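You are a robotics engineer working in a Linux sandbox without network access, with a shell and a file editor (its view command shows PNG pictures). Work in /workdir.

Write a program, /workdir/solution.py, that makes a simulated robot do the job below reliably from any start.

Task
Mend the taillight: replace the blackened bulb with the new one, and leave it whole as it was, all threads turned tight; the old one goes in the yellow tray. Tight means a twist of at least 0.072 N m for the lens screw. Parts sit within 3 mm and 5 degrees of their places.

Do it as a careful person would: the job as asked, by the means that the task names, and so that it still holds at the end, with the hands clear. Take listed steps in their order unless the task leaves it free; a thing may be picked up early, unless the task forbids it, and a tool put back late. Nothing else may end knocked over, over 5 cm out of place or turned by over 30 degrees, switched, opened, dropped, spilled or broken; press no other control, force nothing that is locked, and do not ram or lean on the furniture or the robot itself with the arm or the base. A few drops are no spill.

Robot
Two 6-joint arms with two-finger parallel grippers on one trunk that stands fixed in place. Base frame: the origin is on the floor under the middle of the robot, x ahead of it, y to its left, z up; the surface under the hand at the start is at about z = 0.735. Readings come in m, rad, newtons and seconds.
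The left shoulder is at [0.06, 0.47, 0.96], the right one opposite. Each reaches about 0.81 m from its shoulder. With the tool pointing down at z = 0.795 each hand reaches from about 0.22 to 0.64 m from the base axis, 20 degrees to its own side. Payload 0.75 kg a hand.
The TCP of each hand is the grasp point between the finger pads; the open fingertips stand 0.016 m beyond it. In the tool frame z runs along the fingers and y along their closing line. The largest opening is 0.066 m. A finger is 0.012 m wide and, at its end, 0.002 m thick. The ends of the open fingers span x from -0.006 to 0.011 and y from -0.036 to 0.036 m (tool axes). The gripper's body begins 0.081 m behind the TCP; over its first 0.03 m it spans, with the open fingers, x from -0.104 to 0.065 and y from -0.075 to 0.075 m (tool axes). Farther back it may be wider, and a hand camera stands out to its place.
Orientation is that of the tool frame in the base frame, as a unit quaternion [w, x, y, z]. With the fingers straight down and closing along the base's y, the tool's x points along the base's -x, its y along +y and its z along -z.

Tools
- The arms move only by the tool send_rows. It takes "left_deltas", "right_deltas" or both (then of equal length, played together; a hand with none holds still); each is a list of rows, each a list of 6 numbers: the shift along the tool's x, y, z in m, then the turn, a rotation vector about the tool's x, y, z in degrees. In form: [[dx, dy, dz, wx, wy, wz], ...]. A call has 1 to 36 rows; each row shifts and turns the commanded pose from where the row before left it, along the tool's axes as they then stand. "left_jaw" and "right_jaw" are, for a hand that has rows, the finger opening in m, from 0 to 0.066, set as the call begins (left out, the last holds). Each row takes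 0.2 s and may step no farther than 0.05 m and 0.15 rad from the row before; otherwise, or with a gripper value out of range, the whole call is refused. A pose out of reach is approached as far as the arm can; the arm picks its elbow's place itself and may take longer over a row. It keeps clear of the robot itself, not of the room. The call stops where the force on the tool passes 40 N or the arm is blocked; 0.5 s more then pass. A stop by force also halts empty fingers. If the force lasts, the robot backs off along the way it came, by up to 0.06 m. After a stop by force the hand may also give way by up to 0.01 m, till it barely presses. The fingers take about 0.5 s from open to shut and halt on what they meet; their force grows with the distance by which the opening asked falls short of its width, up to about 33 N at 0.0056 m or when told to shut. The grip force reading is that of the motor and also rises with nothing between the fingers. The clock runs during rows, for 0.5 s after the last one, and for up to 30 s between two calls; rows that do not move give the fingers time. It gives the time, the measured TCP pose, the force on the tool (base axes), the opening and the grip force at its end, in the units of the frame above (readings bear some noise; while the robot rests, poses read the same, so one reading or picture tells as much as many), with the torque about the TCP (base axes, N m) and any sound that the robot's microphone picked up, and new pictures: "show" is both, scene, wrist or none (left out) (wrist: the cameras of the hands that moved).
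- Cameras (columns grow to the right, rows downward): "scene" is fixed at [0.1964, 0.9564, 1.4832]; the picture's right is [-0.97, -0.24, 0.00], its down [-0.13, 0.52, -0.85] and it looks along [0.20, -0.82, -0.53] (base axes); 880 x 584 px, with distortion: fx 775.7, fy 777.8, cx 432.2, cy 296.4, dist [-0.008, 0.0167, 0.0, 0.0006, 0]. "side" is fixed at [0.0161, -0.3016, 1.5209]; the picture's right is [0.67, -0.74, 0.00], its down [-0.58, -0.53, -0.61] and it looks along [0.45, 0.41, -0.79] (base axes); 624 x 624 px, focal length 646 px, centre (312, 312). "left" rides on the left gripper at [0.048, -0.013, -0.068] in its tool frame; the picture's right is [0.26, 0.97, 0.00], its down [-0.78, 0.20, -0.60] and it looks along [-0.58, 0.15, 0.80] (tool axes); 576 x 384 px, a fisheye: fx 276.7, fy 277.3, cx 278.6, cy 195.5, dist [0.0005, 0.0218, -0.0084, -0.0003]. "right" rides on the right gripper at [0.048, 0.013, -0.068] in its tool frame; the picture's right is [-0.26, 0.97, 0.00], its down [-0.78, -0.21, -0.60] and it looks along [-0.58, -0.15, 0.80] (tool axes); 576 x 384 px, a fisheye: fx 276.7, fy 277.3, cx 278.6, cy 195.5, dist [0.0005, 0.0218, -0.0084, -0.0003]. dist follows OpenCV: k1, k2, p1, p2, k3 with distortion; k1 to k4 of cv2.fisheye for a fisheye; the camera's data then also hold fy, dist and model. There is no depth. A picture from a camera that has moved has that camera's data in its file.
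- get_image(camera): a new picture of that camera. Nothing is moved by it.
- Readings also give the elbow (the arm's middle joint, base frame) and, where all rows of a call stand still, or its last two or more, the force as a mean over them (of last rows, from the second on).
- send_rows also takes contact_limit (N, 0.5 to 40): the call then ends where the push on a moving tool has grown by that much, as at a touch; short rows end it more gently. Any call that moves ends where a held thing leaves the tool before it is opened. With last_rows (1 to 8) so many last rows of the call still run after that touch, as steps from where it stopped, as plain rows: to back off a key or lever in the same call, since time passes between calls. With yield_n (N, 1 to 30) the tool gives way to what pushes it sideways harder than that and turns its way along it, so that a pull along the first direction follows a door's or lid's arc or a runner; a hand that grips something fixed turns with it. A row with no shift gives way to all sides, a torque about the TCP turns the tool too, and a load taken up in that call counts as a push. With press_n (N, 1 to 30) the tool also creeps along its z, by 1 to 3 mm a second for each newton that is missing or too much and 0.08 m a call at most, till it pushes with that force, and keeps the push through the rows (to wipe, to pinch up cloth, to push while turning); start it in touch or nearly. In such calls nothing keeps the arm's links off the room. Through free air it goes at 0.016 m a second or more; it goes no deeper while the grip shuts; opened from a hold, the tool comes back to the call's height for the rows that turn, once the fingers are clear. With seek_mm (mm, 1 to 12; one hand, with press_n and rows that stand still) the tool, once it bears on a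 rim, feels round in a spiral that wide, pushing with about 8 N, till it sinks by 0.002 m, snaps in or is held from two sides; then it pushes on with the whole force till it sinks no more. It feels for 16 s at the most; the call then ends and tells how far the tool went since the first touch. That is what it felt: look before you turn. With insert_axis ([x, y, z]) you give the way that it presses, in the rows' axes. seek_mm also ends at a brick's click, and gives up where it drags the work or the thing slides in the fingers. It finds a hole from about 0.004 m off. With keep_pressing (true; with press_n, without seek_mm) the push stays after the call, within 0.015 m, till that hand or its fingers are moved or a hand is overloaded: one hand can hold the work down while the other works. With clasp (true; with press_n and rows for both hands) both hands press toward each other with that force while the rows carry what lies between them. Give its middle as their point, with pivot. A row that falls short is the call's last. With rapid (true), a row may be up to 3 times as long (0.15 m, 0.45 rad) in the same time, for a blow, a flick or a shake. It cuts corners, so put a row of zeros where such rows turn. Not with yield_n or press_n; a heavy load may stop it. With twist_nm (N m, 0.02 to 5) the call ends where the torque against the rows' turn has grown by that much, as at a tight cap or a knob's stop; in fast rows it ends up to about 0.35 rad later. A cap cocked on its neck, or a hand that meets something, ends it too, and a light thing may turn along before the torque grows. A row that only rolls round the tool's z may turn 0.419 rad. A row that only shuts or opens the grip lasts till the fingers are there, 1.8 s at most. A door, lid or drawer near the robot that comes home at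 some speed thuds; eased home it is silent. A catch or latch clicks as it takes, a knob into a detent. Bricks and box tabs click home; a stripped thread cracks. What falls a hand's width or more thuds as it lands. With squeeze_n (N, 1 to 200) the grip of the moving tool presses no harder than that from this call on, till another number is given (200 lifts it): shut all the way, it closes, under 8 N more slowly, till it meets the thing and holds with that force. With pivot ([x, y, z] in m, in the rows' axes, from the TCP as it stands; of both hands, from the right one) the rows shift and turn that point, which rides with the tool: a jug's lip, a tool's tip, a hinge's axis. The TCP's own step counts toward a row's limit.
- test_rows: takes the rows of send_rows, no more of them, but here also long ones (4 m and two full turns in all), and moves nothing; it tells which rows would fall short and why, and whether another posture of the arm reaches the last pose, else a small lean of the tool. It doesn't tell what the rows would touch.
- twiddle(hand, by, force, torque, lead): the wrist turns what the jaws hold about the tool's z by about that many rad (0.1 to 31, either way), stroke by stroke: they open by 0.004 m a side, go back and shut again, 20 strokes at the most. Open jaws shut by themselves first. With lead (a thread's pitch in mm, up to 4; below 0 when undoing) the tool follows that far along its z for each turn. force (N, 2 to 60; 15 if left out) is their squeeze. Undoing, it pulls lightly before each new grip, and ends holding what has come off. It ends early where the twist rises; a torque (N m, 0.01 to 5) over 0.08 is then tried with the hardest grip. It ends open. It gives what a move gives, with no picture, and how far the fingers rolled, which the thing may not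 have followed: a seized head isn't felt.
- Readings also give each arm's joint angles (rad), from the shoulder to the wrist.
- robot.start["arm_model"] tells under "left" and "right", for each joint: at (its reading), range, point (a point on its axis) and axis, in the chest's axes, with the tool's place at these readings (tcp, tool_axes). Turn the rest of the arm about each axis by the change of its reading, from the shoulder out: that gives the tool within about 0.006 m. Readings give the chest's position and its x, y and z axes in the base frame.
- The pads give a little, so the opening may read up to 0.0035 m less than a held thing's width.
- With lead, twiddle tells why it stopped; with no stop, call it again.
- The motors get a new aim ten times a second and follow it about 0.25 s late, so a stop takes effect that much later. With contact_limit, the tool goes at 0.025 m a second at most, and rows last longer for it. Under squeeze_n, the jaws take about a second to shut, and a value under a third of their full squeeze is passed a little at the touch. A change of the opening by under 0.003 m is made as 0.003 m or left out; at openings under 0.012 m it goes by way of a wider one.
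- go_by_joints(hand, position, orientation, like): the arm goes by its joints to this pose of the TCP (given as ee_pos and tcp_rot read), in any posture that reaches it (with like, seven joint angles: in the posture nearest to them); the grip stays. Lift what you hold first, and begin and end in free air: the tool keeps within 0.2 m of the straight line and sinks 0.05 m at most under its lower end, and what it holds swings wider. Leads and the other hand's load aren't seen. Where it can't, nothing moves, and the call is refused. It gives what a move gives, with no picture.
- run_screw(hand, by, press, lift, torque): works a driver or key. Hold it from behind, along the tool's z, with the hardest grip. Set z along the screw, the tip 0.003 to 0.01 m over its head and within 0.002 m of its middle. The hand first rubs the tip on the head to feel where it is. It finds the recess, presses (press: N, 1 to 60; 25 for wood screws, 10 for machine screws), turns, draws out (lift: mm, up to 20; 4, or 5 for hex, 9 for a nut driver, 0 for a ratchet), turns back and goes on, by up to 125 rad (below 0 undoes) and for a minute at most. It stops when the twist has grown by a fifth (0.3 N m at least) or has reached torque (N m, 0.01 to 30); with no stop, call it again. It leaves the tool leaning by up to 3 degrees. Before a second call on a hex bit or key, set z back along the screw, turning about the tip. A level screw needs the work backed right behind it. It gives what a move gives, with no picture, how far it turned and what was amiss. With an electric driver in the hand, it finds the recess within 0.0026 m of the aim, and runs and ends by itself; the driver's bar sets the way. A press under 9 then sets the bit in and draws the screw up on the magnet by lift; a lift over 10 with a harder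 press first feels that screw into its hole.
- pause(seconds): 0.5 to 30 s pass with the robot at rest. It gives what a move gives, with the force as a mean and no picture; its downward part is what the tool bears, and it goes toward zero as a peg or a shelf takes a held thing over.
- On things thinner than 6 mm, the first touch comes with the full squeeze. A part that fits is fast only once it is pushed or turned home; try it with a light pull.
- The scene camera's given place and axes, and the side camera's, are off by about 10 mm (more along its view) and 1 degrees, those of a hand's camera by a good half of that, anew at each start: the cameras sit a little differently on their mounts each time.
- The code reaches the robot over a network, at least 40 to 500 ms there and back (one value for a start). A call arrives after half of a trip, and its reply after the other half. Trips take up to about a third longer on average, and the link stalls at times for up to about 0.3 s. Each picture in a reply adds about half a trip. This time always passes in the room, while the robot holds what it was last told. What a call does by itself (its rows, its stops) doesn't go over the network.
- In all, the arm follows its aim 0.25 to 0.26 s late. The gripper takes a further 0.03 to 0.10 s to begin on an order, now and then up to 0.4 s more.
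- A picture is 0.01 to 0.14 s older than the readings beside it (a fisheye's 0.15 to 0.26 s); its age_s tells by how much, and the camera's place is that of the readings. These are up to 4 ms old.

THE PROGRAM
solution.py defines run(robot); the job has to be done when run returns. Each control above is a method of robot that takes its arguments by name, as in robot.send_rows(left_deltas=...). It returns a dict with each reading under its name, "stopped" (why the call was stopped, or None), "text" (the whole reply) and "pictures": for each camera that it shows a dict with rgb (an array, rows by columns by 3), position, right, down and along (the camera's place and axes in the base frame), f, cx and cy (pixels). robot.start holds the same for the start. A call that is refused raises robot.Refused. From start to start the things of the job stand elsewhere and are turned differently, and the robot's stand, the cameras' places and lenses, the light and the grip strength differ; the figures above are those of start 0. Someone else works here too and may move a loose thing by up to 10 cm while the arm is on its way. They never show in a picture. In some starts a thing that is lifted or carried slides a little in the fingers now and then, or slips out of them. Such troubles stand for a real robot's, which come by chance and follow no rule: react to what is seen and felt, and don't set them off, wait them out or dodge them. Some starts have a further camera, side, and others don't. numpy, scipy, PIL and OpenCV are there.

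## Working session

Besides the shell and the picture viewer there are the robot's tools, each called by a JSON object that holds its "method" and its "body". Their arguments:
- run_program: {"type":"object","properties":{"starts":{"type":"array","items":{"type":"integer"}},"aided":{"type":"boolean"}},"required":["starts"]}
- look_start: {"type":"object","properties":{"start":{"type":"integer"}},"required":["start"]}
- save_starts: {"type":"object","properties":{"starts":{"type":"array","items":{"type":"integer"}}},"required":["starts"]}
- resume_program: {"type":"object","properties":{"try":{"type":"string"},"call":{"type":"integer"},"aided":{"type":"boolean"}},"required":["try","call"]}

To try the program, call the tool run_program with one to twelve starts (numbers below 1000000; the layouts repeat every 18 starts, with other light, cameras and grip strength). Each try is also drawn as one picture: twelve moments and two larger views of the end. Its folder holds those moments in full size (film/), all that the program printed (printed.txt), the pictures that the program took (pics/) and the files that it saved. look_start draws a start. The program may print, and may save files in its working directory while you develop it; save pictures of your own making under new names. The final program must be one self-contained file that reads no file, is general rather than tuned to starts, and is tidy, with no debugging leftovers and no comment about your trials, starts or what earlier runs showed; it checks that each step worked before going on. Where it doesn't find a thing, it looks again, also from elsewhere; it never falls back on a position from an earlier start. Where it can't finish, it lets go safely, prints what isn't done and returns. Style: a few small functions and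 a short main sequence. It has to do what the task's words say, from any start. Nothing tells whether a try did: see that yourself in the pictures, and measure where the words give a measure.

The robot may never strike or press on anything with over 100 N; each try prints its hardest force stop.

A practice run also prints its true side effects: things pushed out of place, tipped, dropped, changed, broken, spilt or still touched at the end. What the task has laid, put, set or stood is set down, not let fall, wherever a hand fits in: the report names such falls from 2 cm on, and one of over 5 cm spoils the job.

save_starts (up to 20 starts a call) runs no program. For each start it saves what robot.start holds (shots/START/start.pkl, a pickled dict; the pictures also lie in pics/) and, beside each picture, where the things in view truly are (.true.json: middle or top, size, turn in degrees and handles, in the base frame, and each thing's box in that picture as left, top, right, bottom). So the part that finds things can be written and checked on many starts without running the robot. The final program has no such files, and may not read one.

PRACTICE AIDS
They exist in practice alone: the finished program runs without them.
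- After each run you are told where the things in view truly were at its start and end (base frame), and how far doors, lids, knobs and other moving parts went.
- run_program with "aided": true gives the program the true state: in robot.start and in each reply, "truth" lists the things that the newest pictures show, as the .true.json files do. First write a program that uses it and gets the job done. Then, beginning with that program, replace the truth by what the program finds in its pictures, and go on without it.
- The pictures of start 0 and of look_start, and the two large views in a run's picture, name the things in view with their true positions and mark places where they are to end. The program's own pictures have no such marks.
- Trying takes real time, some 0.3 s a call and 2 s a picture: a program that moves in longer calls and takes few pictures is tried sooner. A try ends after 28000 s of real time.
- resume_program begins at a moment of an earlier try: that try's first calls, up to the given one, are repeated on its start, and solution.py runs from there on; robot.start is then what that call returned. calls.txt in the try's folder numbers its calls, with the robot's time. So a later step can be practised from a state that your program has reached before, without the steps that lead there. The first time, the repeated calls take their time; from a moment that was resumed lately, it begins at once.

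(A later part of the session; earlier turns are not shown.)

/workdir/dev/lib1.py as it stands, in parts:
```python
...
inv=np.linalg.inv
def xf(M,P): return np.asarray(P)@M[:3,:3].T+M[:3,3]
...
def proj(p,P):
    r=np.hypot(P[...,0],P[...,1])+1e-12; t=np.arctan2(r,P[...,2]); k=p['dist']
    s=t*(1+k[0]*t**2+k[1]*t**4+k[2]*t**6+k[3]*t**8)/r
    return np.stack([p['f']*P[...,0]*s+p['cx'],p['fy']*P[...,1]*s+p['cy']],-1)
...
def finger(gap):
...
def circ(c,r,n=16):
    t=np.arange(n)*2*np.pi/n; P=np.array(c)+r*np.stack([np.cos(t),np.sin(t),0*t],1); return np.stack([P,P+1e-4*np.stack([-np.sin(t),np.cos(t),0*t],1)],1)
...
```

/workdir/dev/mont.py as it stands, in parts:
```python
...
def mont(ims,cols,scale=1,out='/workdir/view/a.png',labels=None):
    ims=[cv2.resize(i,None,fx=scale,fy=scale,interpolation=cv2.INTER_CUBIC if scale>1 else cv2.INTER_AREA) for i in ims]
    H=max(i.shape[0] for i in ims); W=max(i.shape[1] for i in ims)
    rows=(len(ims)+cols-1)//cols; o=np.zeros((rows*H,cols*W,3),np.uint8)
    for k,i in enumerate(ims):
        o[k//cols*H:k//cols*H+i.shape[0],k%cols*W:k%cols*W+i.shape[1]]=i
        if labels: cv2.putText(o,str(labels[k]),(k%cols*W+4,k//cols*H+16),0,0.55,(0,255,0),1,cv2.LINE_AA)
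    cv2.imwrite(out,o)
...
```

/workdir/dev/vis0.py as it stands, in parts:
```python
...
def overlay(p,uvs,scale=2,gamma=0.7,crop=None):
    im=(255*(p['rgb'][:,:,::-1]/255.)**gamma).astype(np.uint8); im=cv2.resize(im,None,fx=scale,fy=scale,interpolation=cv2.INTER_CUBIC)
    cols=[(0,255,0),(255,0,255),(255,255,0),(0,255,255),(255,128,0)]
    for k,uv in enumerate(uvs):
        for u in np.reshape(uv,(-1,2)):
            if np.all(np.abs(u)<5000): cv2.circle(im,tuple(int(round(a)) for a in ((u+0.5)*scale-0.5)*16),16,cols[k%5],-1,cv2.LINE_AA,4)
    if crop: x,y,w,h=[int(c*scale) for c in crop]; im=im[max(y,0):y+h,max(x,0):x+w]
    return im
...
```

{"method": "resume_program", "body": {"try": "008_start6", "call": 17, "aided": true}}

```text
start 6: the program ran to its end; ended at 62 s after 14 calls; force stops 0; side effects: tail lens is still touched; picture: runs/010_start6/film.png
truly, at the start (base frame, m): taillight body middle [0.351, -0.014, 0.767], turned -103.0 degrees; red tail lens middle [0.358, -0.015, 0.773], turned -103.0 degrees; new bulb middle [0.322, -0.201, 0.754], turned -106.0 degrees; lens screw middle [0.368, 0.029, 0.787], turned -103.0 degrees; lens screw middle [0.347, -0.06, 0.787], turned -103.0 degrees; yellow tray top [0.379, 0.145, 0.749], turned -85.0 degrees; orange cross screwdriver middle [0.26, -0.208, 0.76], turned -85.0 degrees; taillight parts board middle [0.337, -0.06, 0.746], turned -85.0 degrees; yellow tray middle [0.379, 0.145, 0.76], turned -85.0 degrees; taillight leaflet middle [0.669, -0.072, 0.868], turned -107.0 degrees
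truly, at the end (base frame, m): taillight body middle [0.36, -0.009, 0.767], turned -98.0 degrees; red tail lens middle [0.366, -0.009, 0.773], turned -98.0 degrees; new bulb middle [0.322, -0.2, 0.754], turned -106.0 degrees; lens screw middle [0.372, 0.036, 0.787], turned -98.0 degrees; lens screw middle [0.359, -0.055, 0.787], turned -100.0 degrees; yellow tray top [0.379, 0.145, 0.749], turned -85.0 degrees; taillight parts board middle [0.337, -0.06, 0.746], turned -85.0 degrees; orange cross screwdriver middle [0.26, -0.207, 0.76], turned -85.0 degrees; yellow tray middle [0.379, 0.145, 0.76], turned -85.0 degrees; taillight leaflet middle [0.669, -0.072, 0.868], turned -107.0 degrees; orange work shirt middle [0.539, 0.445, 0.781], its own corners (two of the hem, then the upper outer ends) [[0.499, 0.485, 0.737], [0.433, 0.411, 0.737], [0.555, 0.385, 0.736], [0.463, 0.552, 0.736]], the middle of its top edge [0.54, 0.447, 0.737], 12% lying open
down [0.3488, -0.0497, 0.8155] [0.983, 0.7, 0.0, 1.34, -0.038, 1.084, 2.805] [0.01, -0.69, 0.96]
down [0.3497, -0.0484, 0.8157] [0.983, 0.7, 0.0, 1.34, -0.038, 1.077, 2.805] [-0.56, -0.72, 1.4]
down [0.3494, -0.0486, 0.8133] [0.983, 0.705, 0.0, 1.34, -0.04, 1.073, 2.805] [-2.35, -3.32, 2.01]
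down [0.3498, -0.0481, 0.8108] [0.983, 0.71, 0.0, 1.34, -0.04, 1.068, 2.805] [-1.97, -2.98, 2.04]
down [0.3504, -0.0471, 0.81] [0.983, 0.712, 0.0, 1.339, -0.04, 1.061, 2.808] [-0.86, -1.43, 4.52]
down [0.3511, -0.0465, 0.8099] [0.983, 0.712, 0.0, 1.339, -0.04, 1.056, 2.808] [-2.45, -3.37, 8.6]
down [0.3518, -0.0455, 0.8098] [0.983, 0.712, 0.0, 1.339, -0.042, 1.051, 2.81] [-2.75, -4.13, 11.78]
shut t 54.8 p [0.3541, -0.0461, 0.8099] q6 2.812 F [-2.9, -5.8, 10.9] Mz -0.01 gap 0.0 25.1  
  r t 56.0 p [0.3541, -0.0458, 0.8098] q6 2.641 F [-1.6, -2.2, 10.3] Mz -0.06 gap 0.0 26.1  
  r t 57.2 p [0.3537, -0.0454, 0.8098] q6 2.47 F [-0.1, -2.1, 11.6] Mz -0.08 gap 0.0 25.3  
  r t 58.3 p [0.3536, -0.0452, 0.8098] q6 2.295 F [-2.5, -5.3, 10.4] Mz -0.1 gap 0.0 25.7  
rolled t 61.6 p [0.3478, -0.0415, 0.8097] q6 -2.417 F [0.1, 2.3, 14.8] Mz -0.11 gap 0.0 25.4
```

```bash
cd /workdir; D=$(ls -d runs/*/ | tail -1); cut -c1-200 $D/printed.txt | head -14
```

```text
down [0.3488, -0.0497, 0.8155] [0.983, 0.7, 0.0, 1.34, -0.038, 1.084, 2.805] [0.01, -0.69, 0.96]
down [0.3497, -0.0484, 0.8157] [0.983, 0.7, 0.0, 1.34, -0.038, 1.077, 2.805] [-0.56, -0.72, 1.4]
down [0.3494, -0.0486, 0.8133] [0.983, 0.705, 0.0, 1.34, -0.04, 1.073, 2.805] [-2.35, -3.32, 2.01]
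down [0.3498, -0.0481, 0.8108] [0.983, 0.71, 0.0, 1.34, -0.04, 1.068, 2.805] [-1.97, -2.98, 2.04]
down [0.3504, -0.0471, 0.81] [0.983, 0.712, 0.0, 1.339, -0.04, 1.061, 2.808] [-0.86, -1.43, 4.52]
down [0.3511, -0.0465, 0.8099] [0.983, 0.712, 0.0, 1.339, -0.04, 1.056, 2.808] [-2.45, -3.37, 8.6]
down [0.3518, -0.0455, 0.8098] [0.983, 0.712, 0.0, 1.339, -0.042, 1.051, 2.81] [-2.75, -4.13, 11.78]
shut t 54.8 p [0.3541, -0.0461, 0.8099] q6 2.812 F [-2.9, -5.8, 10.9] Mz -0.01 gap 0.0 25.1  
  r t 56.0 p [0.3541, -0.0458, 0.8098] q6 2.641 F [-1.6, -2.2, 10.3] Mz -0.06 gap 0.0 26.1  
  r t 57.2 p [0.3537, -0.0454, 0.8098] q6 2.47 F [-0.1, -2.1, 11.6] Mz -0.08 gap 0.0 25.3  
  r t 58.3 p [0.3536, -0.0452, 0.8098] q6 2.295 F [-2.5, -5.3, 10.4] Mz -0.1 gap 0.0 25.7  
rolled t 61.6 p [0.3478, -0.0415, 0.8097] q6 -2.417 F [0.1, 2.3, 14.8] Mz -0.11 gap 0.0 25.4  
```

```bash
cd /workdir; cat > dev/a4.py <<'EOF'
import sys; sys.path.insert(0,'/workdir/dev')
from vis0 import overlay,mont
exec(open('/workdir/dev/lib0.py').read()); exec(open('/workdir/dev/lib1.py').read())
L0=pickle.load(open('/workdir/runs/008_start6/log.pkl','rb')); C=[e for e in L0 if 'C' in e][0]['C']
L=pickle.load(open('/workdir/runs/010_start6/log.pkl','rb')); ims=[]
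for e in L[1:]:
    p=e['r']['pictures'].get('right')
    if p is None: continue
    gap=e['r']['right_finger_gap']
    ax=[[0,0,z] for z in np.arange(0.012,0.0201,0.004)]
    ims.append(overlay(p,[proj(p,xf(inv(C),finger(gap)[:,0])),proj(p,xf(inv(C),ax)),proj(p,xf(inv(C),circ([0,0,0.012],0.0045)[:,0]))],6,crop=(200,100,140,110)))
mont(ims,2)
EOF
python3 dev/a4.py
```

```text
(no output)
```

View /workdir/view/a.png

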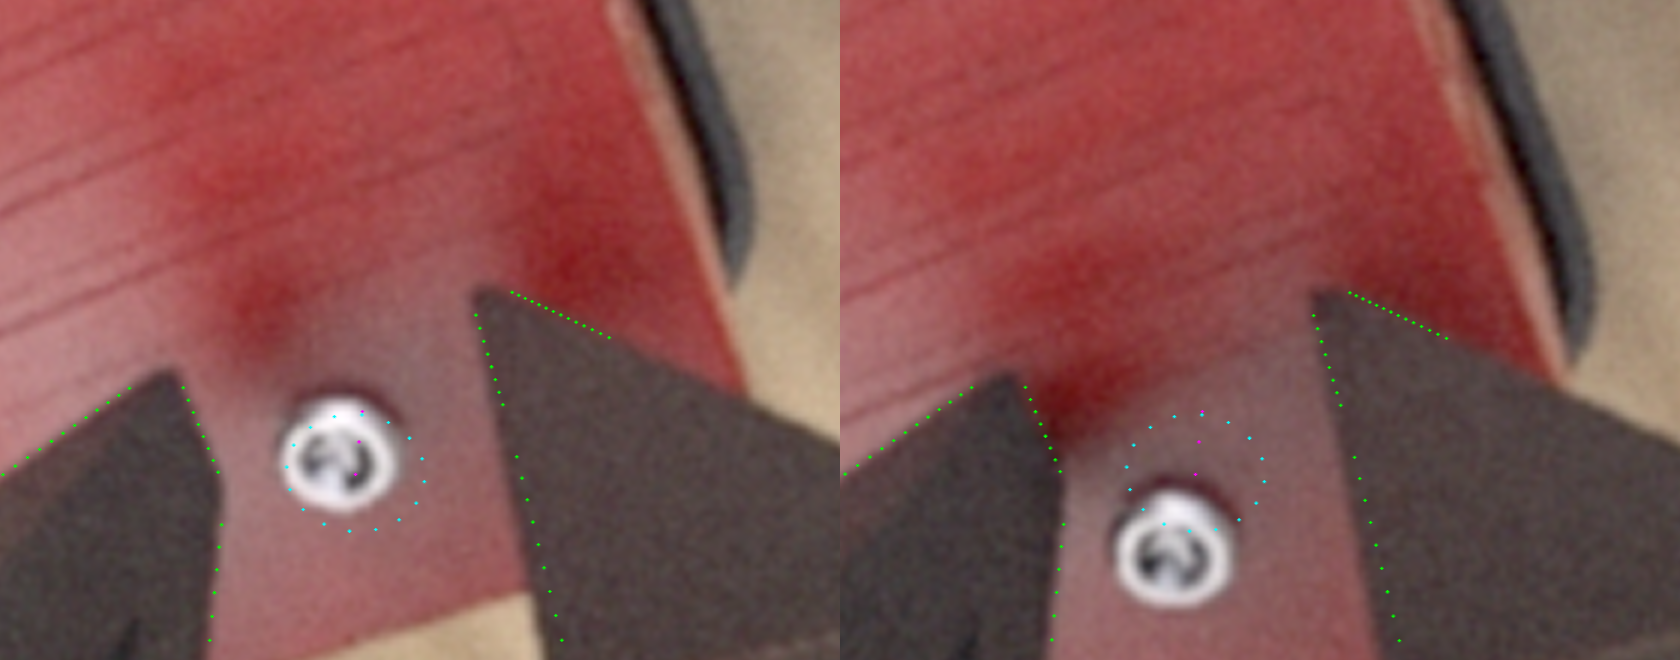

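```bash
cd /workdir; ls; ls dev runs
```

```text
dev
pics
runs
shots
solution.py
start0
view
dev:
C4.pkl
a1.py
a2.py
a3.py
a4.py
e1.py
e2.py
e3.py
e4.py
e5.py
e6.py
e7.py
fing.pkl
fing.py
kin.py
lens.pkl
lens.py
lib0.py
lib1.py
lib2.py
mont.py
vis0.py

runs:
002_start0
003_start0
004_start4
005_start11
005_start12
005_start16
005_start5
005_start6
006_start4
007_start11
007_start4
008_start6
009_start6
010_start6
```

```bash
cd /workdir; cat dev/lib0.py dev/lib1.py dev/kin.py dev/lib2.py dev/e7.py; cat dev/vis0.py dev/mont.py
```

```text
import numpy as np, pickle, json
from scipy.spatial.transform import Rotation as Rot
def T(R=np.eye(3),p=(0,0,0)):
    M=np.eye(4); M[:3,:3]=R; M[:3,3]=p; return M
def pose_of(r,h):
    w,x,y,z=r[h+'_tcp_rot']; return T(Rot.from_quat([x,y,z,w]).as_matrix(),r[h+'_ee_pos'])
DOWN=np.diag([-1.,1,-1])
def down(yaw=0,pitch=0,roll=0):
    return Rot.from_euler('z',yaw,degrees=True).as_matrix()@DOWN@Rot.from_euler('yx',[pitch,roll],degrees=True).as_matrix()
def rows_to(A,B,step=0.03,turn=0.12,n=None):
    rv=Rot.from_matrix(A[:3,:3].T@B[:3,:3]).as_rotvec(); d=B[:3,3]-A[:3,3]
    if n is None: n=int(max(1,np.ceil(np.linalg.norm(d)/step),np.ceil(np.linalg.norm(rv)/turn)))
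    R=A[:3,:3]; out=[]
    for i in range(n):
        out.append([*map(float,R.T@d/n),*map(float,np.degrees(rv/n))]); R=R@Rot.from_rotvec(rv/n).as_matrix()
    return out
class Dev:
    def __init__(s,robot):
        s.robot=robot; s.r=robot.start; s.cmd={h:pose_of(s.r,h) for h in('left','right')}; s.log=[]
        s.rec('start',s.r)
    def rec(s,tag,r):
        s.log.append(dict(tag=tag,r=r,cmd={h:c.copy() for h,c in s.cmd.items()}))
    def save(s,name='log.pkl'):
        pickle.dump(s.log,open(name,'wb'))
    def go(s,h,B,tag='',step=0.03,turn=0.12,still=0,**kw):
        rows=rows_to(s.cmd[h],B,step,turn)+[[0.]*6]*still
        jaw=kw.pop('jaw',None)
        if jaw is not None: kw[h+'_jaw']=jaw
        while rows:
            s.r=s.robot.send_rows(**{h+'_deltas':rows[:36]},**kw); rows=rows[36:]
        s.cmd[h]=B.copy(); s.rec(tag,s.r); s.say(h,tag); return s.r
    def say(s,h,tag):
        M=pose_of(s.r,h); C=s.cmd[h]
        print(tag,'t',s.r['clock'],'pos',np.round(M[:3,3],4),'err',np.round((M[:3,3]-C[:3,3])*1e3,1),np.round(np.degrees(Rot.from_matrix(M[:3,:3]@C[:3,:3].T).as_rotvec()),2),'F',s.r[h+'_ft_force'],s.r[h+'_moment'],'gap',s.r[h+'_finger_gap'],s.r[h+'_grip_force'],s.r['stopped'] or '')
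    def pic(s,cam,tag=''):
        p=s.robot.get_image(camera=cam); r=dict(s.r); r['pictures']=p['pictures']; r['truth']=p.get('truth'); s.rec(tag,r); return p['pictures'][cam]
import cv2
from scipy.ndimage import map_coordinates, gaussian_filter
from scipy.optimize import least_squares
np.set_printoptions(precision=4,suppress=True,linewidth=200)
inv=np.linalg.inv
def xf(M,P): return np.asarray(P)@M[:3,:3].T+M[:3,3]
def se3(v): return T(Rot.from_rotvec(v[3:6]).as_matrix(),v[:3])
def vec(M): return np.r_[M[:3,3],Rot.from_matrix(M[:3,:3]).as_rotvec()]
MOUNT={'right':se3([0.0475,0.0127,-0.068,-0.4479,-0.5828,1.7599]),'left':se3([0.0475,-0.0127,-0.068,-0.5436,-0.4177,1.2641])}
def proj(p,P):
    r=np.hypot(P[...,0],P[...,1])+1e-12; t=np.arctan2(r,P[...,2]); k=p['dist']
    s=t*(1+k[0]*t**2+k[1]*t**4+k[2]*t**6+k[3]*t**8)/r
    return np.stack([p['f']*P[...,0]*s+p['cx'],p['fy']*P[...,1]*s+p['cy']],-1)
def seg(a,b,n,lo=0.1,hi=0.9):
    a,b=np.array(a,float),np.array(b,float); t=np.linspace(lo,hi,n)[:,None]; P=a+(b-a)*t
    return np.stack([P,P+(b-a)/np.linalg.norm(b-a)*1e-4],1)
def finger(gap):
    out=[]
    for s in(-1,1):
        y=gap/2; A=[-0.0012,s*y,0.016]; B=[0.0086,s*y,0.016]; A0=[-0.0109,s*(y+0.0026),-0.012]
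        C=[0.0086,s*(y+0.0021),0.016]; D=[0.01243,s*(y+0.0094),-0.002]
        E=np.vstack([seg(A0,A,14),seg(A,B,8,0.15,0.85),seg(C,D,14)])
        if s>0: E[:,1]=2*E[:,0]-E[:,1]
        out.append(E)
    return np.vstack(out)
def outline(p,E):
    uv=proj(p,E); t=uv[:,1]-uv[:,0]; t/=np.linalg.norm(t,axis=1)[:,None]+1e-12
    return uv[:,0],np.stack([-t[:,1],t[:,0]],1)
def findc(rgb,uv,n,L,sign=0):
    s=np.arange(-L-1,L+1.01,0.5); Q=uv[:,None]+n[:,None]*s[:,None]
    v=np.stack([map_coordinates(rgb[...,c],[Q[...,1],Q[...,0]],order=1,mode='nearest') for c in range(3)],-1); g=v[:,2:]-v[:,:-2]
    g=np.linalg.norm(g,axis=-1) if not sign else sign*g.sum(-1)/1.7
    k=np.argmax(g[:,1:-1],1)+1; i=np.arange(len(k)); a,b,c=g[i,k-1],g[i,k],g[i,k+1]
    off=s[k+1]+0.25*np.clip((a-c)/np.minimum(a-2*b+c,-1e-9),-1,1)
    return uv+n*off[:,None],b*((b>=a)&(b>=c))
def smooth(p): return gaussian_filter(p['rgb'].astype(float),(0.7,0.7,0))
def calib(h,shots):
    C=MOUNT[h]; a=np.arange(-0.018,0.0181,0.001); D=np.stack(np.meshgrid(a,a,a[::2]),-1).reshape(-1,3); sc=0
    for p,gap in shots:
        gy,gx=np.gradient(gaussian_filter(np.log(p['rgb'].max(2)+10.),1.5))
        Ec=xf(inv(C),finger(gap)); _,n=outline(p,Ec); uv=np.round(proj(p,Ec[None,:,0]-D[:,None])).astype(int)
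        u=np.clip(uv[...,0],0,575); v=np.clip(uv[...,1],0,383); sc=sc+np.clip(gx[v,u]*n[:,0]+gy[v,u]*n[:,1],-0.03,0.1).sum(1)
    x=np.r_[D[np.argmax(sc)],0,0,0]
    for L in(4,3,2,2):
        M=[]
        for p,gap in shots:
            uv,n=outline(p,xf(inv(C@se3(x)),finger(gap))); q,w=findc(smooth(p),uv,n,L,1); M.append((p,finger(gap)[:,0],q,n,np.clip(w/12,0,1)))
        o=least_squares(lambda x:np.concatenate([w*((proj(p,xf(inv(C@se3(x)),P))-q)*n).sum(1)/0.3 for p,P,q,n,w in M]+[x/0.007]),x,loss='soft_l1',x_scale=[1e-3]*3+[1e-2]*3); x=o.x
    print('calib',h,x*1e3,np.median(np.abs(o.fun))); return C@se3(x)
def rrect(a,b,r,z=0):
    P=[];Tn=[]
    for k,(sx,sy) in enumerate([(1,1),(-1,1),(-1,-1),(1,-1)]):
        for t in np.radians(90*k+np.linspace(0,90,6)[1:-1]):
            P.append([sx*(a-r)+r*np.cos(t),sy*(b-r)+r*np.sin(t),z]); Tn.append([-np.sin(t),np.cos(t),0])
        for t in np.linspace(-1,1,(24,10)[k%2]):
            P.append([[-t*(a-r),b,z],[-a,-t*(b-r),z],[t*(a-r),-b,z],[a,t*(b-r),z]][k]); Tn.append([[-1,0,0],[0,-1,0],[1,0,0],[0,1,0]][k])
    P=np.array(P); return np.stack([P,P+1e-4*np.array(Tn)],1)
def circ(c,r,n=16):
    t=np.arange(n)*2*np.pi/n; P=np.array(c)+r*np.stack([np.cos(t),np.sin(t),0*t],1); return np.stack([P,P+1e-4*np.stack([-np.sin(t),np.cos(t),0*t],1)],1)
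def clear(p):
    m=(gaussian_filter(p['rgb'].max(2).astype(float),1)<75).astype(np.uint8); m=cv2.morphologyEx(m,cv2.MORPH_OPEN,np.ones((3,3)))
    n,lab=cv2.connectedComponents(m); keep=np.unique(lab[-3]); m=np.isin(lab,keep[keep>0]).astype(np.uint8)
    m[:3]=1;m[-3:]=1;m[:,:3]=1;m[:,-3:]=1
    return cv2.dilate(m,np.ones((9,9)))==0
def inside(ok,uv):
    u=np.round(uv).astype(int); return ok[np.clip(u[:,1],0,ok.shape[0]-1),np.clip(u[:,0],0,ok.shape[1]-1)]
LENS=rrect(0.0649,0.0279,0.0115)
def fitobj(p,O,E,wide=0.03,tilt=0.03):
    rgb=smooth(p); ok=clear(p); gy,gx=[np.gradient(gaussian_filter(rgb,(1.5,1.5,0)),axis=a) for a in(0,1)]
    a=np.arange(-wide,wide+1e-4,0.001); best=(-1e9,); Dl=np.stack(np.meshgrid(a,a,[0]),-1).reshape(-1,3)
    for yaw in np.arange(-6,7,2) if wide>0.01 else (-1,0,1):
        for dz in np.linspace(-1,1,5)*wide/2.5:
            O1=O@se3([0,0,dz,0,0,np.radians(yaw)]); Ec=xf(O1,E); _,n=outline(p,Ec)
            uv=np.round(proj(p,Ec[None,::2,0]+(Dl@O1[:3,:3].T)[:,None])).astype(int); u=np.clip(uv[...,0],0,575); v=np.clip(uv[...,1],0,383); n=n[::2]
            sc=(np.minimum(np.linalg.norm(gx[v,u]*n[:,:1]+gy[v,u]*n[:,1:],axis=-1),10)*ok[v,u]).sum(1)
            if sc.max()>best[0]: best=(sc.max(),O1@T(p=Dl[np.argmax(sc)]))
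    O=best[1]; x=np.zeros(6)
    for L in(5,3,2,2):
        uv,n=outline(p,xf(O@se3(x),E)); q,w=findc(rgb,uv,n,L); w=np.clip(w/10,0,1)*inside(ok,uv)
        o=least_squares(lambda x:np.r_[w*((proj(p,xf(O@se3(x),E[:,0]))-q)*n).sum(1)/0.4,x/np.r_[0.02,0.02,0.02,tilt,tilt,0.1]],x,loss='soft_l1',x_scale=[1e-3]*3+[1e-2]*3); x=o.x
    return O@se3(x),((np.abs(o.fun[:-6])<2)&(w>0.3)).sum()/max((w>0).sum(),1)
class Dev1(Dev):
    def __init__(s,robot):
        super().__init__(robot); s.C={}; s.fix={h:(np.eye(3),np.zeros(3)) for h in('left','right')}
    def true(s,h):
        A=pose_of(s.r,h); R,t=s.fix[h]; return T(R@A[:3,:3],A[:3,3]+t)
    def toread(s,h,B):
        R,t=s.fix[h]; return T(R.T@B[:3,:3],B[:3,3]-t)
    def calibrate(s,h):
        sh=[]
        for jaw in(0.066,0.03):
            s.go(h,s.cmd[h],'jaw',jaw=jaw,still=3); sh.append((s.pic(h,'cal'),s.r[h+'_finger_gap']))
        s.C[h]=calib(h,sh)
    def look(s,h,W,E=LENS,wide=0.006,tag='look'):
        p=s.pic(h,tag); O,q=fitobj(p,inv(s.true(h)@s.C[h])@W,E,wide,0.1 if wide>0.01 else 0.02); Tt=W@inv(O)@inv(s.C[h]); A=pose_of(s.r,h)
        s.fix[h]=(Tt[:3,:3]@A[:3,:3].T,Tt[:3,3]-A[:3,3]); s.log[-1].update(O=O,C=s.C[h])
        print('look',round(q,2),'fix',np.round(s.fix[h][1]*1e3,1),np.round(np.degrees(Rot.from_matrix(s.fix[h][0]).as_rotvec()),1)); return Tt
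    def fine(s,h,B,n=3,**kw):
        B=s.toread(h,B)
        for i in range(n):
            A=pose_of(s.r,h); C=s.cmd[h]
            s.go(h,T(B[:3,:3]@A[:3,:3].T@C[:3,:3],C[:3,3]+B[:3,3]-A[:3,3]) if i or np.linalg.norm(B[:3,3]-A[:3,3])<0.02 else B,'fine',still=6,**kw)
            if np.linalg.norm(pose_of(s.r,h)[:3,3]-B[:3,3])<0.0007: break
        print('  miss',np.round((pose_of(s.r,h)[:3,3]-B[:3,3])*1e3,1))
    def call(s,name,h,**kw):
        s.r=getattr(s.robot,name)(hand=h,**kw); s.rec(name,s.r); s.say(h,name); print('   ',[l for l in s.r['text'].split('\n') if not l.startswith(('left_','right_','chest','clock'))])
    def truth(s,names=('lens','bulb','body')):
        s.pic('scene'); print([(t['name'],t['centre'],t['yaw'],t['tilt']) for t in s.log[-1]['r']['truth'] if any(n in t['name'] for n in names)])
def lens_pose(tr):
    t=[t for t in tr if t['name']=='red tail lens'][0]; return T(Rot.from_euler('z',t['yaw'],degrees=True).as_matrix(),t['centre'][:2]+[t['foot_top_z'][1]])
import numpy as np
from scipy.spatial.transform import Rotation as Rot
J=[0,1,3,4,5,6]
class Kin:
    def __init__(s,start,h):
        m=start['arm_model'][h]; s.at=np.array(m['at'])[J]; s.pt=np.array(m['point'])[J]+start['chest position']; s.ax=np.array(m['axis'])[J]; s.ax/=np.linalg.norm(s.ax,axis=1)[:,None]
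        s.T0=np.eye(4); s.T0[:3,:3]=Rot.from_matrix(np.array(m['tool_axes']).T).as_matrix(); s.T0[:3,3]=np.array(m['tcp'])+start['chest position']
    def fk(s,q,jac=False):
        M=np.eye(4); A=[];P=[]
        for a,p,d in zip(s.ax,s.pt,q-s.at):
            A.append(M[:3,:3]@a); P.append(M[:3,:3]@p+M[:3,3])
            E=np.eye(4); E[:3,:3]=Rot.from_rotvec(a*d).as_matrix(); E[:3,3]=p-E[:3,:3]@p; M=M@E
        M=M@s.T0
        if jac:
            A=np.array(A);P=np.array(P); return M,np.vstack([np.cross(A,M[:3,3]-P).T,A.T])
        return M
    def ik(s,B,q):
        q=np.array(q,float)
        for i in range(30):
            M,Jm=s.fk(q,True); e=np.r_[B[:3,3]-M[:3,3],Rot.from_matrix(B[:3,:3]@M[:3,:3].T).as_rotvec()]
            q+=np.linalg.solve(Jm.T@Jm+1e-6*np.eye(6),Jm.T@e)
            if np.abs(e).max()<1e-7: break
        return q
BAND=np.array([0.003,0.014,-0.011,0.006,0.006,0.004])
def Rz(deg): return T(Rot.from_euler('z',deg,degrees=True).as_matrix())
class Dev2(Dev1):
    def __init__(s,robot):
        super().__init__(robot); s.K={h:Kin(START if 'arm_model' not in robot.start else robot.start,h) for h in('left','right')}; s.sag={h:np.array([0,0,-0.0045]) for h in s.K}; s.quiet=True
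    def say(s,h,tag):
        if not s.quiet: super().say(h,tag)
    def q(s,h): return np.array(s.r[h+'_joint angles'])[J]
    def shake(s,h,B,**kw):
        K=s.K[h]; q=K.ik(B,s.q(h)); A=s.cmd[h]; B0=K.fk(q); rows=rows_to(A,B); A=B
        for k,a in enumerate(list(np.linspace(1.4,0.4,8))+[0]):
            N=B@inv(B0)@K.fk(q+BAND*a*(-1)**k); rows+=rows_to(A,N)+[[0.]*6]; A=N
        s.r=s.robot.send_rows(**{h+'_deltas':rows},**kw); s.cmd[h]=B.copy(); s.rec('shake',s.r)
    def settle(s,h,B,n=2,tol=0.0007):
        B=s.toread(h,B)
        for i in range(n):
            s.shake(h,T(B[:3,:3],B[:3,3]-s.sag[h])); e=pose_of(s.r,h)[:3,3]-B[:3,3]; s.sag[h]=s.sag[h]+e*0.8
            print('  miss',np.round(e*1e3,1))
            if np.abs(e).max()<tol: break
    def roll(s,h,deg,dz=0,rate=23.5,**kw):
        n=int(np.ceil(abs(deg)/rate)); jaw=kw.pop('jaw',None)
        if jaw is not None: kw[h+'_jaw']=jaw
        s.r=s.robot.send_rows(**{h+'_deltas':[[0,0,dz/n,0,0,deg/n]]*n},**kw); s.cmd[h]=s.cmd[h]@T(p=[0,0,dz])@Rz(deg); s.rec('roll',s.r)
    def jaw(s,h,gap,n=1,**kw):
        s.r=s.robot.send_rows(**{h+'_deltas':[[0.]*6]*n,h+'_jaw':gap},**kw); s.rec('jaw',s.r)
    def st(s,h,tag=''):
        r=s.r; print(tag,'t',r['clock'],'p',r[h+'_ee_pos'],'q6',r[h+'_joint angles'][6],'F',r[h+'_ft_force'],'Mz',r[h+'_moment'][2],'gap',r[h+'_finger_gap'],r[h+'_grip_force'],r['stopped'] or '',[l for l in r['text'].split('\n') if not l.startswith(('left','right','chest','clock'))] or '')
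    def tr(s,cam='scene',names=('screw','body')):
        s.pic(cam); print('      ',[(t['name'][:6],t['centre'],t['yaw'],t['tilt']) for t in s.log[-1]['r']['truth'] if any(n in t['name'] for n in names) and 'driver' not in t['name']])
def run(robot):
    d=Dev2(robot); h='right'; d.cmd[h][2,3]+=0.003; d.pic(h)
    for i in range(7):
        d.go(h,T(p=[0,0,-0.003])@d.cmd[h],still=2); r=d.r; print('down',r[h+'_ee_pos'],r[h+'_joint angles'],r[h+'_mean force'])
    d.pic(h)
    for i in range(7):
        d.jaw(h,0.0,1); d.st(h,'shut')
        if i==0:
            for k in range(3): d.roll(h,-10); d.st(h,'  r')
            d.roll(h,-270)
        else: d.roll(h,-300)
        d.st(h,'rolled')
        if d.r[h+'_finger_gap']<0.002: break
        d.jaw(h,0.018,1); d.roll(h,300); d.tr(h,('screw',))
    d.save()
import sys; sys.path.insert(0,'/workdir/dev')
from lib0 import *; from mont import mont
import cv2
from scipy.ndimage import map_coordinates, gaussian_filter1d
from scipy.optimize import least_squares
np.set_printoptions(precision=4,suppress=True,linewidth=200)
def campose(p):
    return T(Rot.from_matrix(np.array([p['right'],p['down'],p['along']]).T).as_matrix(),p['position'])
def xf(M,P): return np.asarray(P)@M[:3,:3].T+M[:3,3]
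inv=np.linalg.inv
def se3(v): return T(Rot.from_rotvec(v[3:6]).as_matrix(),v[:3])
def vec(M): return np.r_[M[:3,3],Rot.from_matrix(M[:3,:3]).as_rotvec()]
def proj(p,P):
    P=np.asarray(P,float)
    if p.get('model')=='fisheye':
        r=np.hypot(P[...,0],P[...,1])+1e-12; t=np.arctan2(r,P[...,2]); k=p['dist']
        s=t*(1+k[0]*t**2+k[1]*t**4+k[2]*t**6+k[3]*t**8)/r; x,y=P[...,0]*s,P[...,1]*s
    else:
        x,y=P[...,0]/P[...,2],P[...,1]/P[...,2]
        if 'dist' in p:
            k1,k2,p1,p2,k3=p['dist']; r=x*x+y*y; s=1+k1*r+k2*r*r+k3*r**3
            x,y=x*s+2*p1*x*y+p2*(r+2*x*x),y*s+p1*(r+2*y*y)+2*p2*x*y
    return np.stack([p['f']*x+p['cx'],p.get('fy',p['f'])*y+p['cy']],-1)
def ray(p,uv):
    uv=np.asarray(uv,float); x=(uv[...,0]-p['cx'])/p['f']; y=(uv[...,1]-p['cy'])/p.get('fy',p['f'])
    if p.get('model')=='fisheye':
        d=np.hypot(x,y)+1e-12; t=d.copy(); k=p['dist']
        for i in range(8): t=d/(1+k[0]*t**2+k[1]*t**4+k[2]*t**6+k[3]*t**8)
        return np.stack([np.sin(t)*x/d,np.sin(t)*y/d,np.cos(t)],-1)
    v=np.stack([x,y,np.ones_like(x)],-1); return v/np.linalg.norm(v,axis=-1,keepdims=True)
def overlay(p,uvs,scale=2,gamma=0.7,crop=None):
    im=(255*(p['rgb'][:,:,::-1]/255.)**gamma).astype(np.uint8); im=cv2.resize(im,None,fx=scale,fy=scale,interpolation=cv2.INTER_CUBIC)
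    cols=[(0,255,0),(255,0,255),(255,255,0),(0,255,255),(255,128,0)]
    for k,uv in enumerate(uvs):
        for u in np.reshape(uv,(-1,2)):
            if np.all(np.abs(u)<5000): cv2.circle(im,tuple(int(round(a)) for a in ((u+0.5)*scale-0.5)*16),16,cols[k%5],-1,cv2.LINE_AA,4)
    if crop: x,y,w,h=[int(c*scale) for c in crop]; im=im[max(y,0):y+h,max(x,0):x+w]
    return im
def start(s): return pickle.load(open(f'/workdir/shots/{s}/start.pkl','rb'))
import sys,cv2,numpy as np
def mont(ims,cols,scale=1,out='/workdir/view/a.png',labels=None):
    ims=[cv2.resize(i,None,fx=scale,fy=scale,interpolation=cv2.INTER_CUBIC if scale>1 else cv2.INTER_AREA) for i in ims]
    H=max(i.shape[0] for i in ims); W=max(i.shape[1] for i in ims)
    rows=(len(ims)+cols-1)//cols; o=np.zeros((rows*H,cols*W,3),np.uint8)
    for k,i in enumerate(ims):
        o[k//cols*H:k//cols*H+i.shape[0],k%cols*W:k%cols*W+i.shape[1]]=i
        if labels: cv2.putText(o,str(labels[k]),(k%cols*W+4,k//cols*H+16),0,0.55,(0,255,0),1,cv2.LINE_AA)
    cv2.imwrite(out,o)
if __name__=='__main__':
    mont([cv2.imread(f) for f in sys.argv[3:]],int(sys.argv[1]),float(sys.argv[2]),labels=[f.split('/')[-1][:-4] for f in sys.argv[3:]])
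```

```bash
cd /workdir; ls runs/010_start6 runs/010_start6/pics; cat runs/010_start6/printed.txt | head -40; cat runs/008_start6/calls.txt | head -40; cat dev/e6.py
```

```text
runs/010_start6:
calls.txt
film
film.png
log.pkl
pics
printed.txt
solution.py

runs/010_start6/pics:
026_right.json
026_right.png
027_right.json
027_right.png
037_right.json
037_right.png
down [0.3488, -0.0497, 0.8155] [0.983, 0.7, 0.0, 1.34, -0.038, 1.084, 2.805] [0.01, -0.69, 0.96]
down [0.3497, -0.0484, 0.8157] [0.983, 0.7, 0.0, 1.34, -0.038, 1.077, 2.805] [-0.56, -0.72, 1.4]
down [0.3494, -0.0486, 0.8133] [0.983, 0.705, 0.0, 1.34, -0.04, 1.073, 2.805] [-2.35, -3.32, 2.01]
down [0.3498, -0.0481, 0.8108] [0.983, 0.71, 0.0, 1.34, -0.04, 1.068, 2.805] [-1.97, -2.98, 2.04]
down [0.3504, -0.0471, 0.81] [0.983, 0.712, 0.0, 1.339, -0.04, 1.061, 2.808] [-0.86, -1.43, 4.52]
down [0.3511, -0.0465, 0.8099] [0.983, 0.712, 0.0, 1.339, -0.04, 1.056, 2.808] [-2.45, -3.37, 8.6]
down [0.3518, -0.0455, 0.8098] [0.983, 0.712, 0.0, 1.339, -0.042, 1.051, 2.81] [-2.75, -4.13, 11.78]
shut t 54.8 p [0.3541, -0.0461, 0.8099] q6 2.812 F [-2.9, -5.8, 10.9] Mz -0.01 gap 0.0 25.1  
  r t 56.0 p [0.3541, -0.0458, 0.8098] q6 2.641 F [-1.6, -2.2, 10.3] Mz -0.06 gap 0.0 26.1  
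  r t 57.2 p [0.3537, -0.0454, 0.8098] q6 2.47 F [-0.1, -2.1, 11.6] Mz -0.08 gap 0.0 25.3  
  r t 58.3 p [0.3536, -0.0452, 0.8098] q6 2.295 F [-2.5, -5.3, 10.4] Mz -0.1 gap 0.0 25.7  
rolled t 61.6 p [0.3478, -0.0415, 0.8097] q6 -2.417 F [0.1, 2.3, 14.8] Mz -0.11 gap 0.0 25.4  
1 2.2 s send_rows
2 4.3 s send_rows
3 6.0 s send_rows
4 6.4 s get_image
5 8.4 s send_rows
6 8.8 s get_image
7 14.1 s send_rows
8 14.5 s get_image
9 20.1 s send_rows
10 24.8 s send_rows
11 25.2 s get_image
12 30.2 s send_rows
13 34.9 s send_rows
14 35.3 s get_image
15 36.8 s send_rows
16 41.5 s send_rows
17 41.9 s get_image
18 43.5 s send_rows
19 44.6 s send_rows
20 45.9 s send_rows
21 46.9 s send_rows
22 48.0 s send_rows
23 51.3 s send_rows
24 52.6 s send_rows
25 56.1 s send_rows
26 56.5 s get_image
27 58.1 s send_rows
28 61.6 s send_rows
29 63.1 s send_rows
30 66.6 s send_rows
31 67.0 s get_image
32 68.7 s send_rows
33 72.2 s send_rows
34 73.7 s send_rows
35 77.1 s send_rows
36 77.5 s get_image
37 79.2 s send_rows
38 82.7 s send_rows
39 84.2 s send_rows
40 87.6 s send_rows
def run(robot):
    d=Dev2(robot); h='right'; W=lens_pose(robot.start['truth']); s=xf(W,[0.046,0,0])
    d.go('left',T(down(0),[0.28,0.33,1.0]),'park')
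    d.go(h,T(down(0),[0.24,-0.12,0.86]),'c'); d.calibrate(h)
    d.go(h,T(down(-110),s+[0,0,0.07]),'over',jaw=0.04,still=3); d.look(h,W,wide=0.03); print(d.q(h))
    d.settle(h,T(down(-110),s+[0,0,0.03])); d.look(h,W)
    d.settle(h,T(down(-110),s+[0,0,0.024])); print(d.look(h,W)[:3,3]-s)
    d.jaw(h,0.02)
    d.settle(h,T(down(-110),s+[0,0,0.018]),1); d.pic(h); d.st(h)
    for i in range(8):
        d.jaw(h,0.0,2); d.st(h,'shut')
        if i==0:
            for k in range(4): d.roll(h,-10); d.st(h,'  r')
            d.roll(h,-260)
        else: d.roll(h,-300)
        d.st(h,'rolled')
        d.jaw(h,0.018,2); d.roll(h,300); d.st(h,'back'); d.tr(h)
    d.save()
```

View /workdir/start0/pics/000_scene.png

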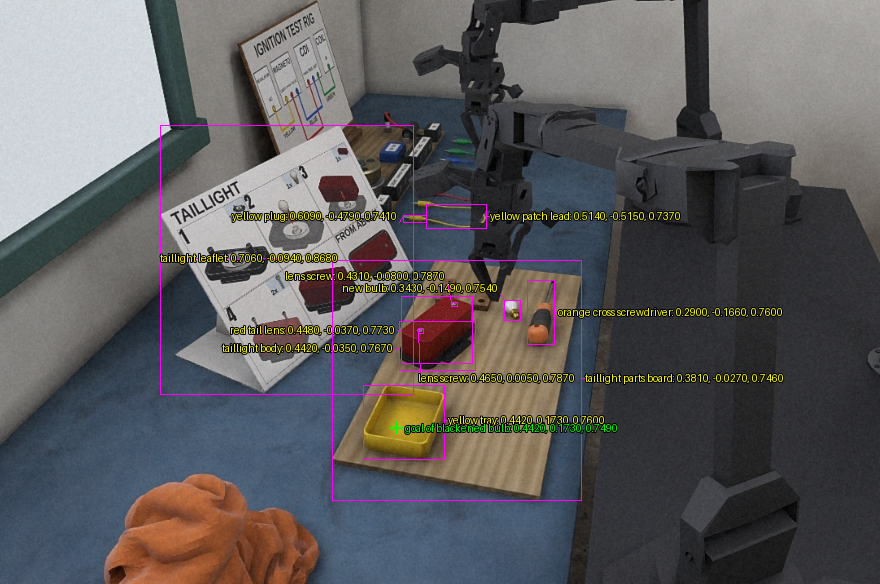

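View /workdir/start0/pics/000_right.png

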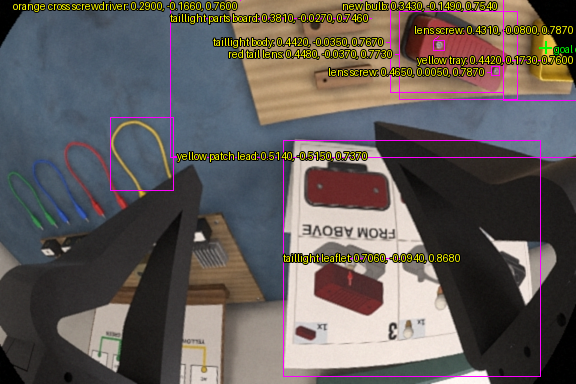

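```bash
cd /workdir; python3 dev/mont.py 2 1.4 runs/010_start6/pics/026_right.png runs/010_start6/pics/027_right.png runs/010_start6/pics/037_right.png $(ls runs/008_start6/pics/*right.png | sed -n 4p); ls runs/008_start6/pics runs/010_start6/film
```

```text
runs/008_start6/pics:
000_left.json
000_left.png
000_right.json
000_right.png
000_scene.json
000_scene.png
000_side.json
000_side.png
005_right.json
005_right.png
007_right.json
007_right.png
010_right.json
010_right.png
014_right.json
014_right.png
019_right.json
019_right.png
024_right.json
024_right.png
035_right.json
035_right.png
042_right.json
042_right.png
048_right.json
048_right.png
055_right.json
055_right.png
062_right.json
062_right.png
069_right.json
069_right.png
076_right.json
076_right.png
082_right.json
082_right.png

runs/010_start6/film:
00_41s.png
01_41s.png
02_47s.png
03_47s.png
04_47s.png
05_53s.png
06_53s.png
07_58s.png
08_58s.png
09_58s.png
10_62s.png
11_62s.png
```

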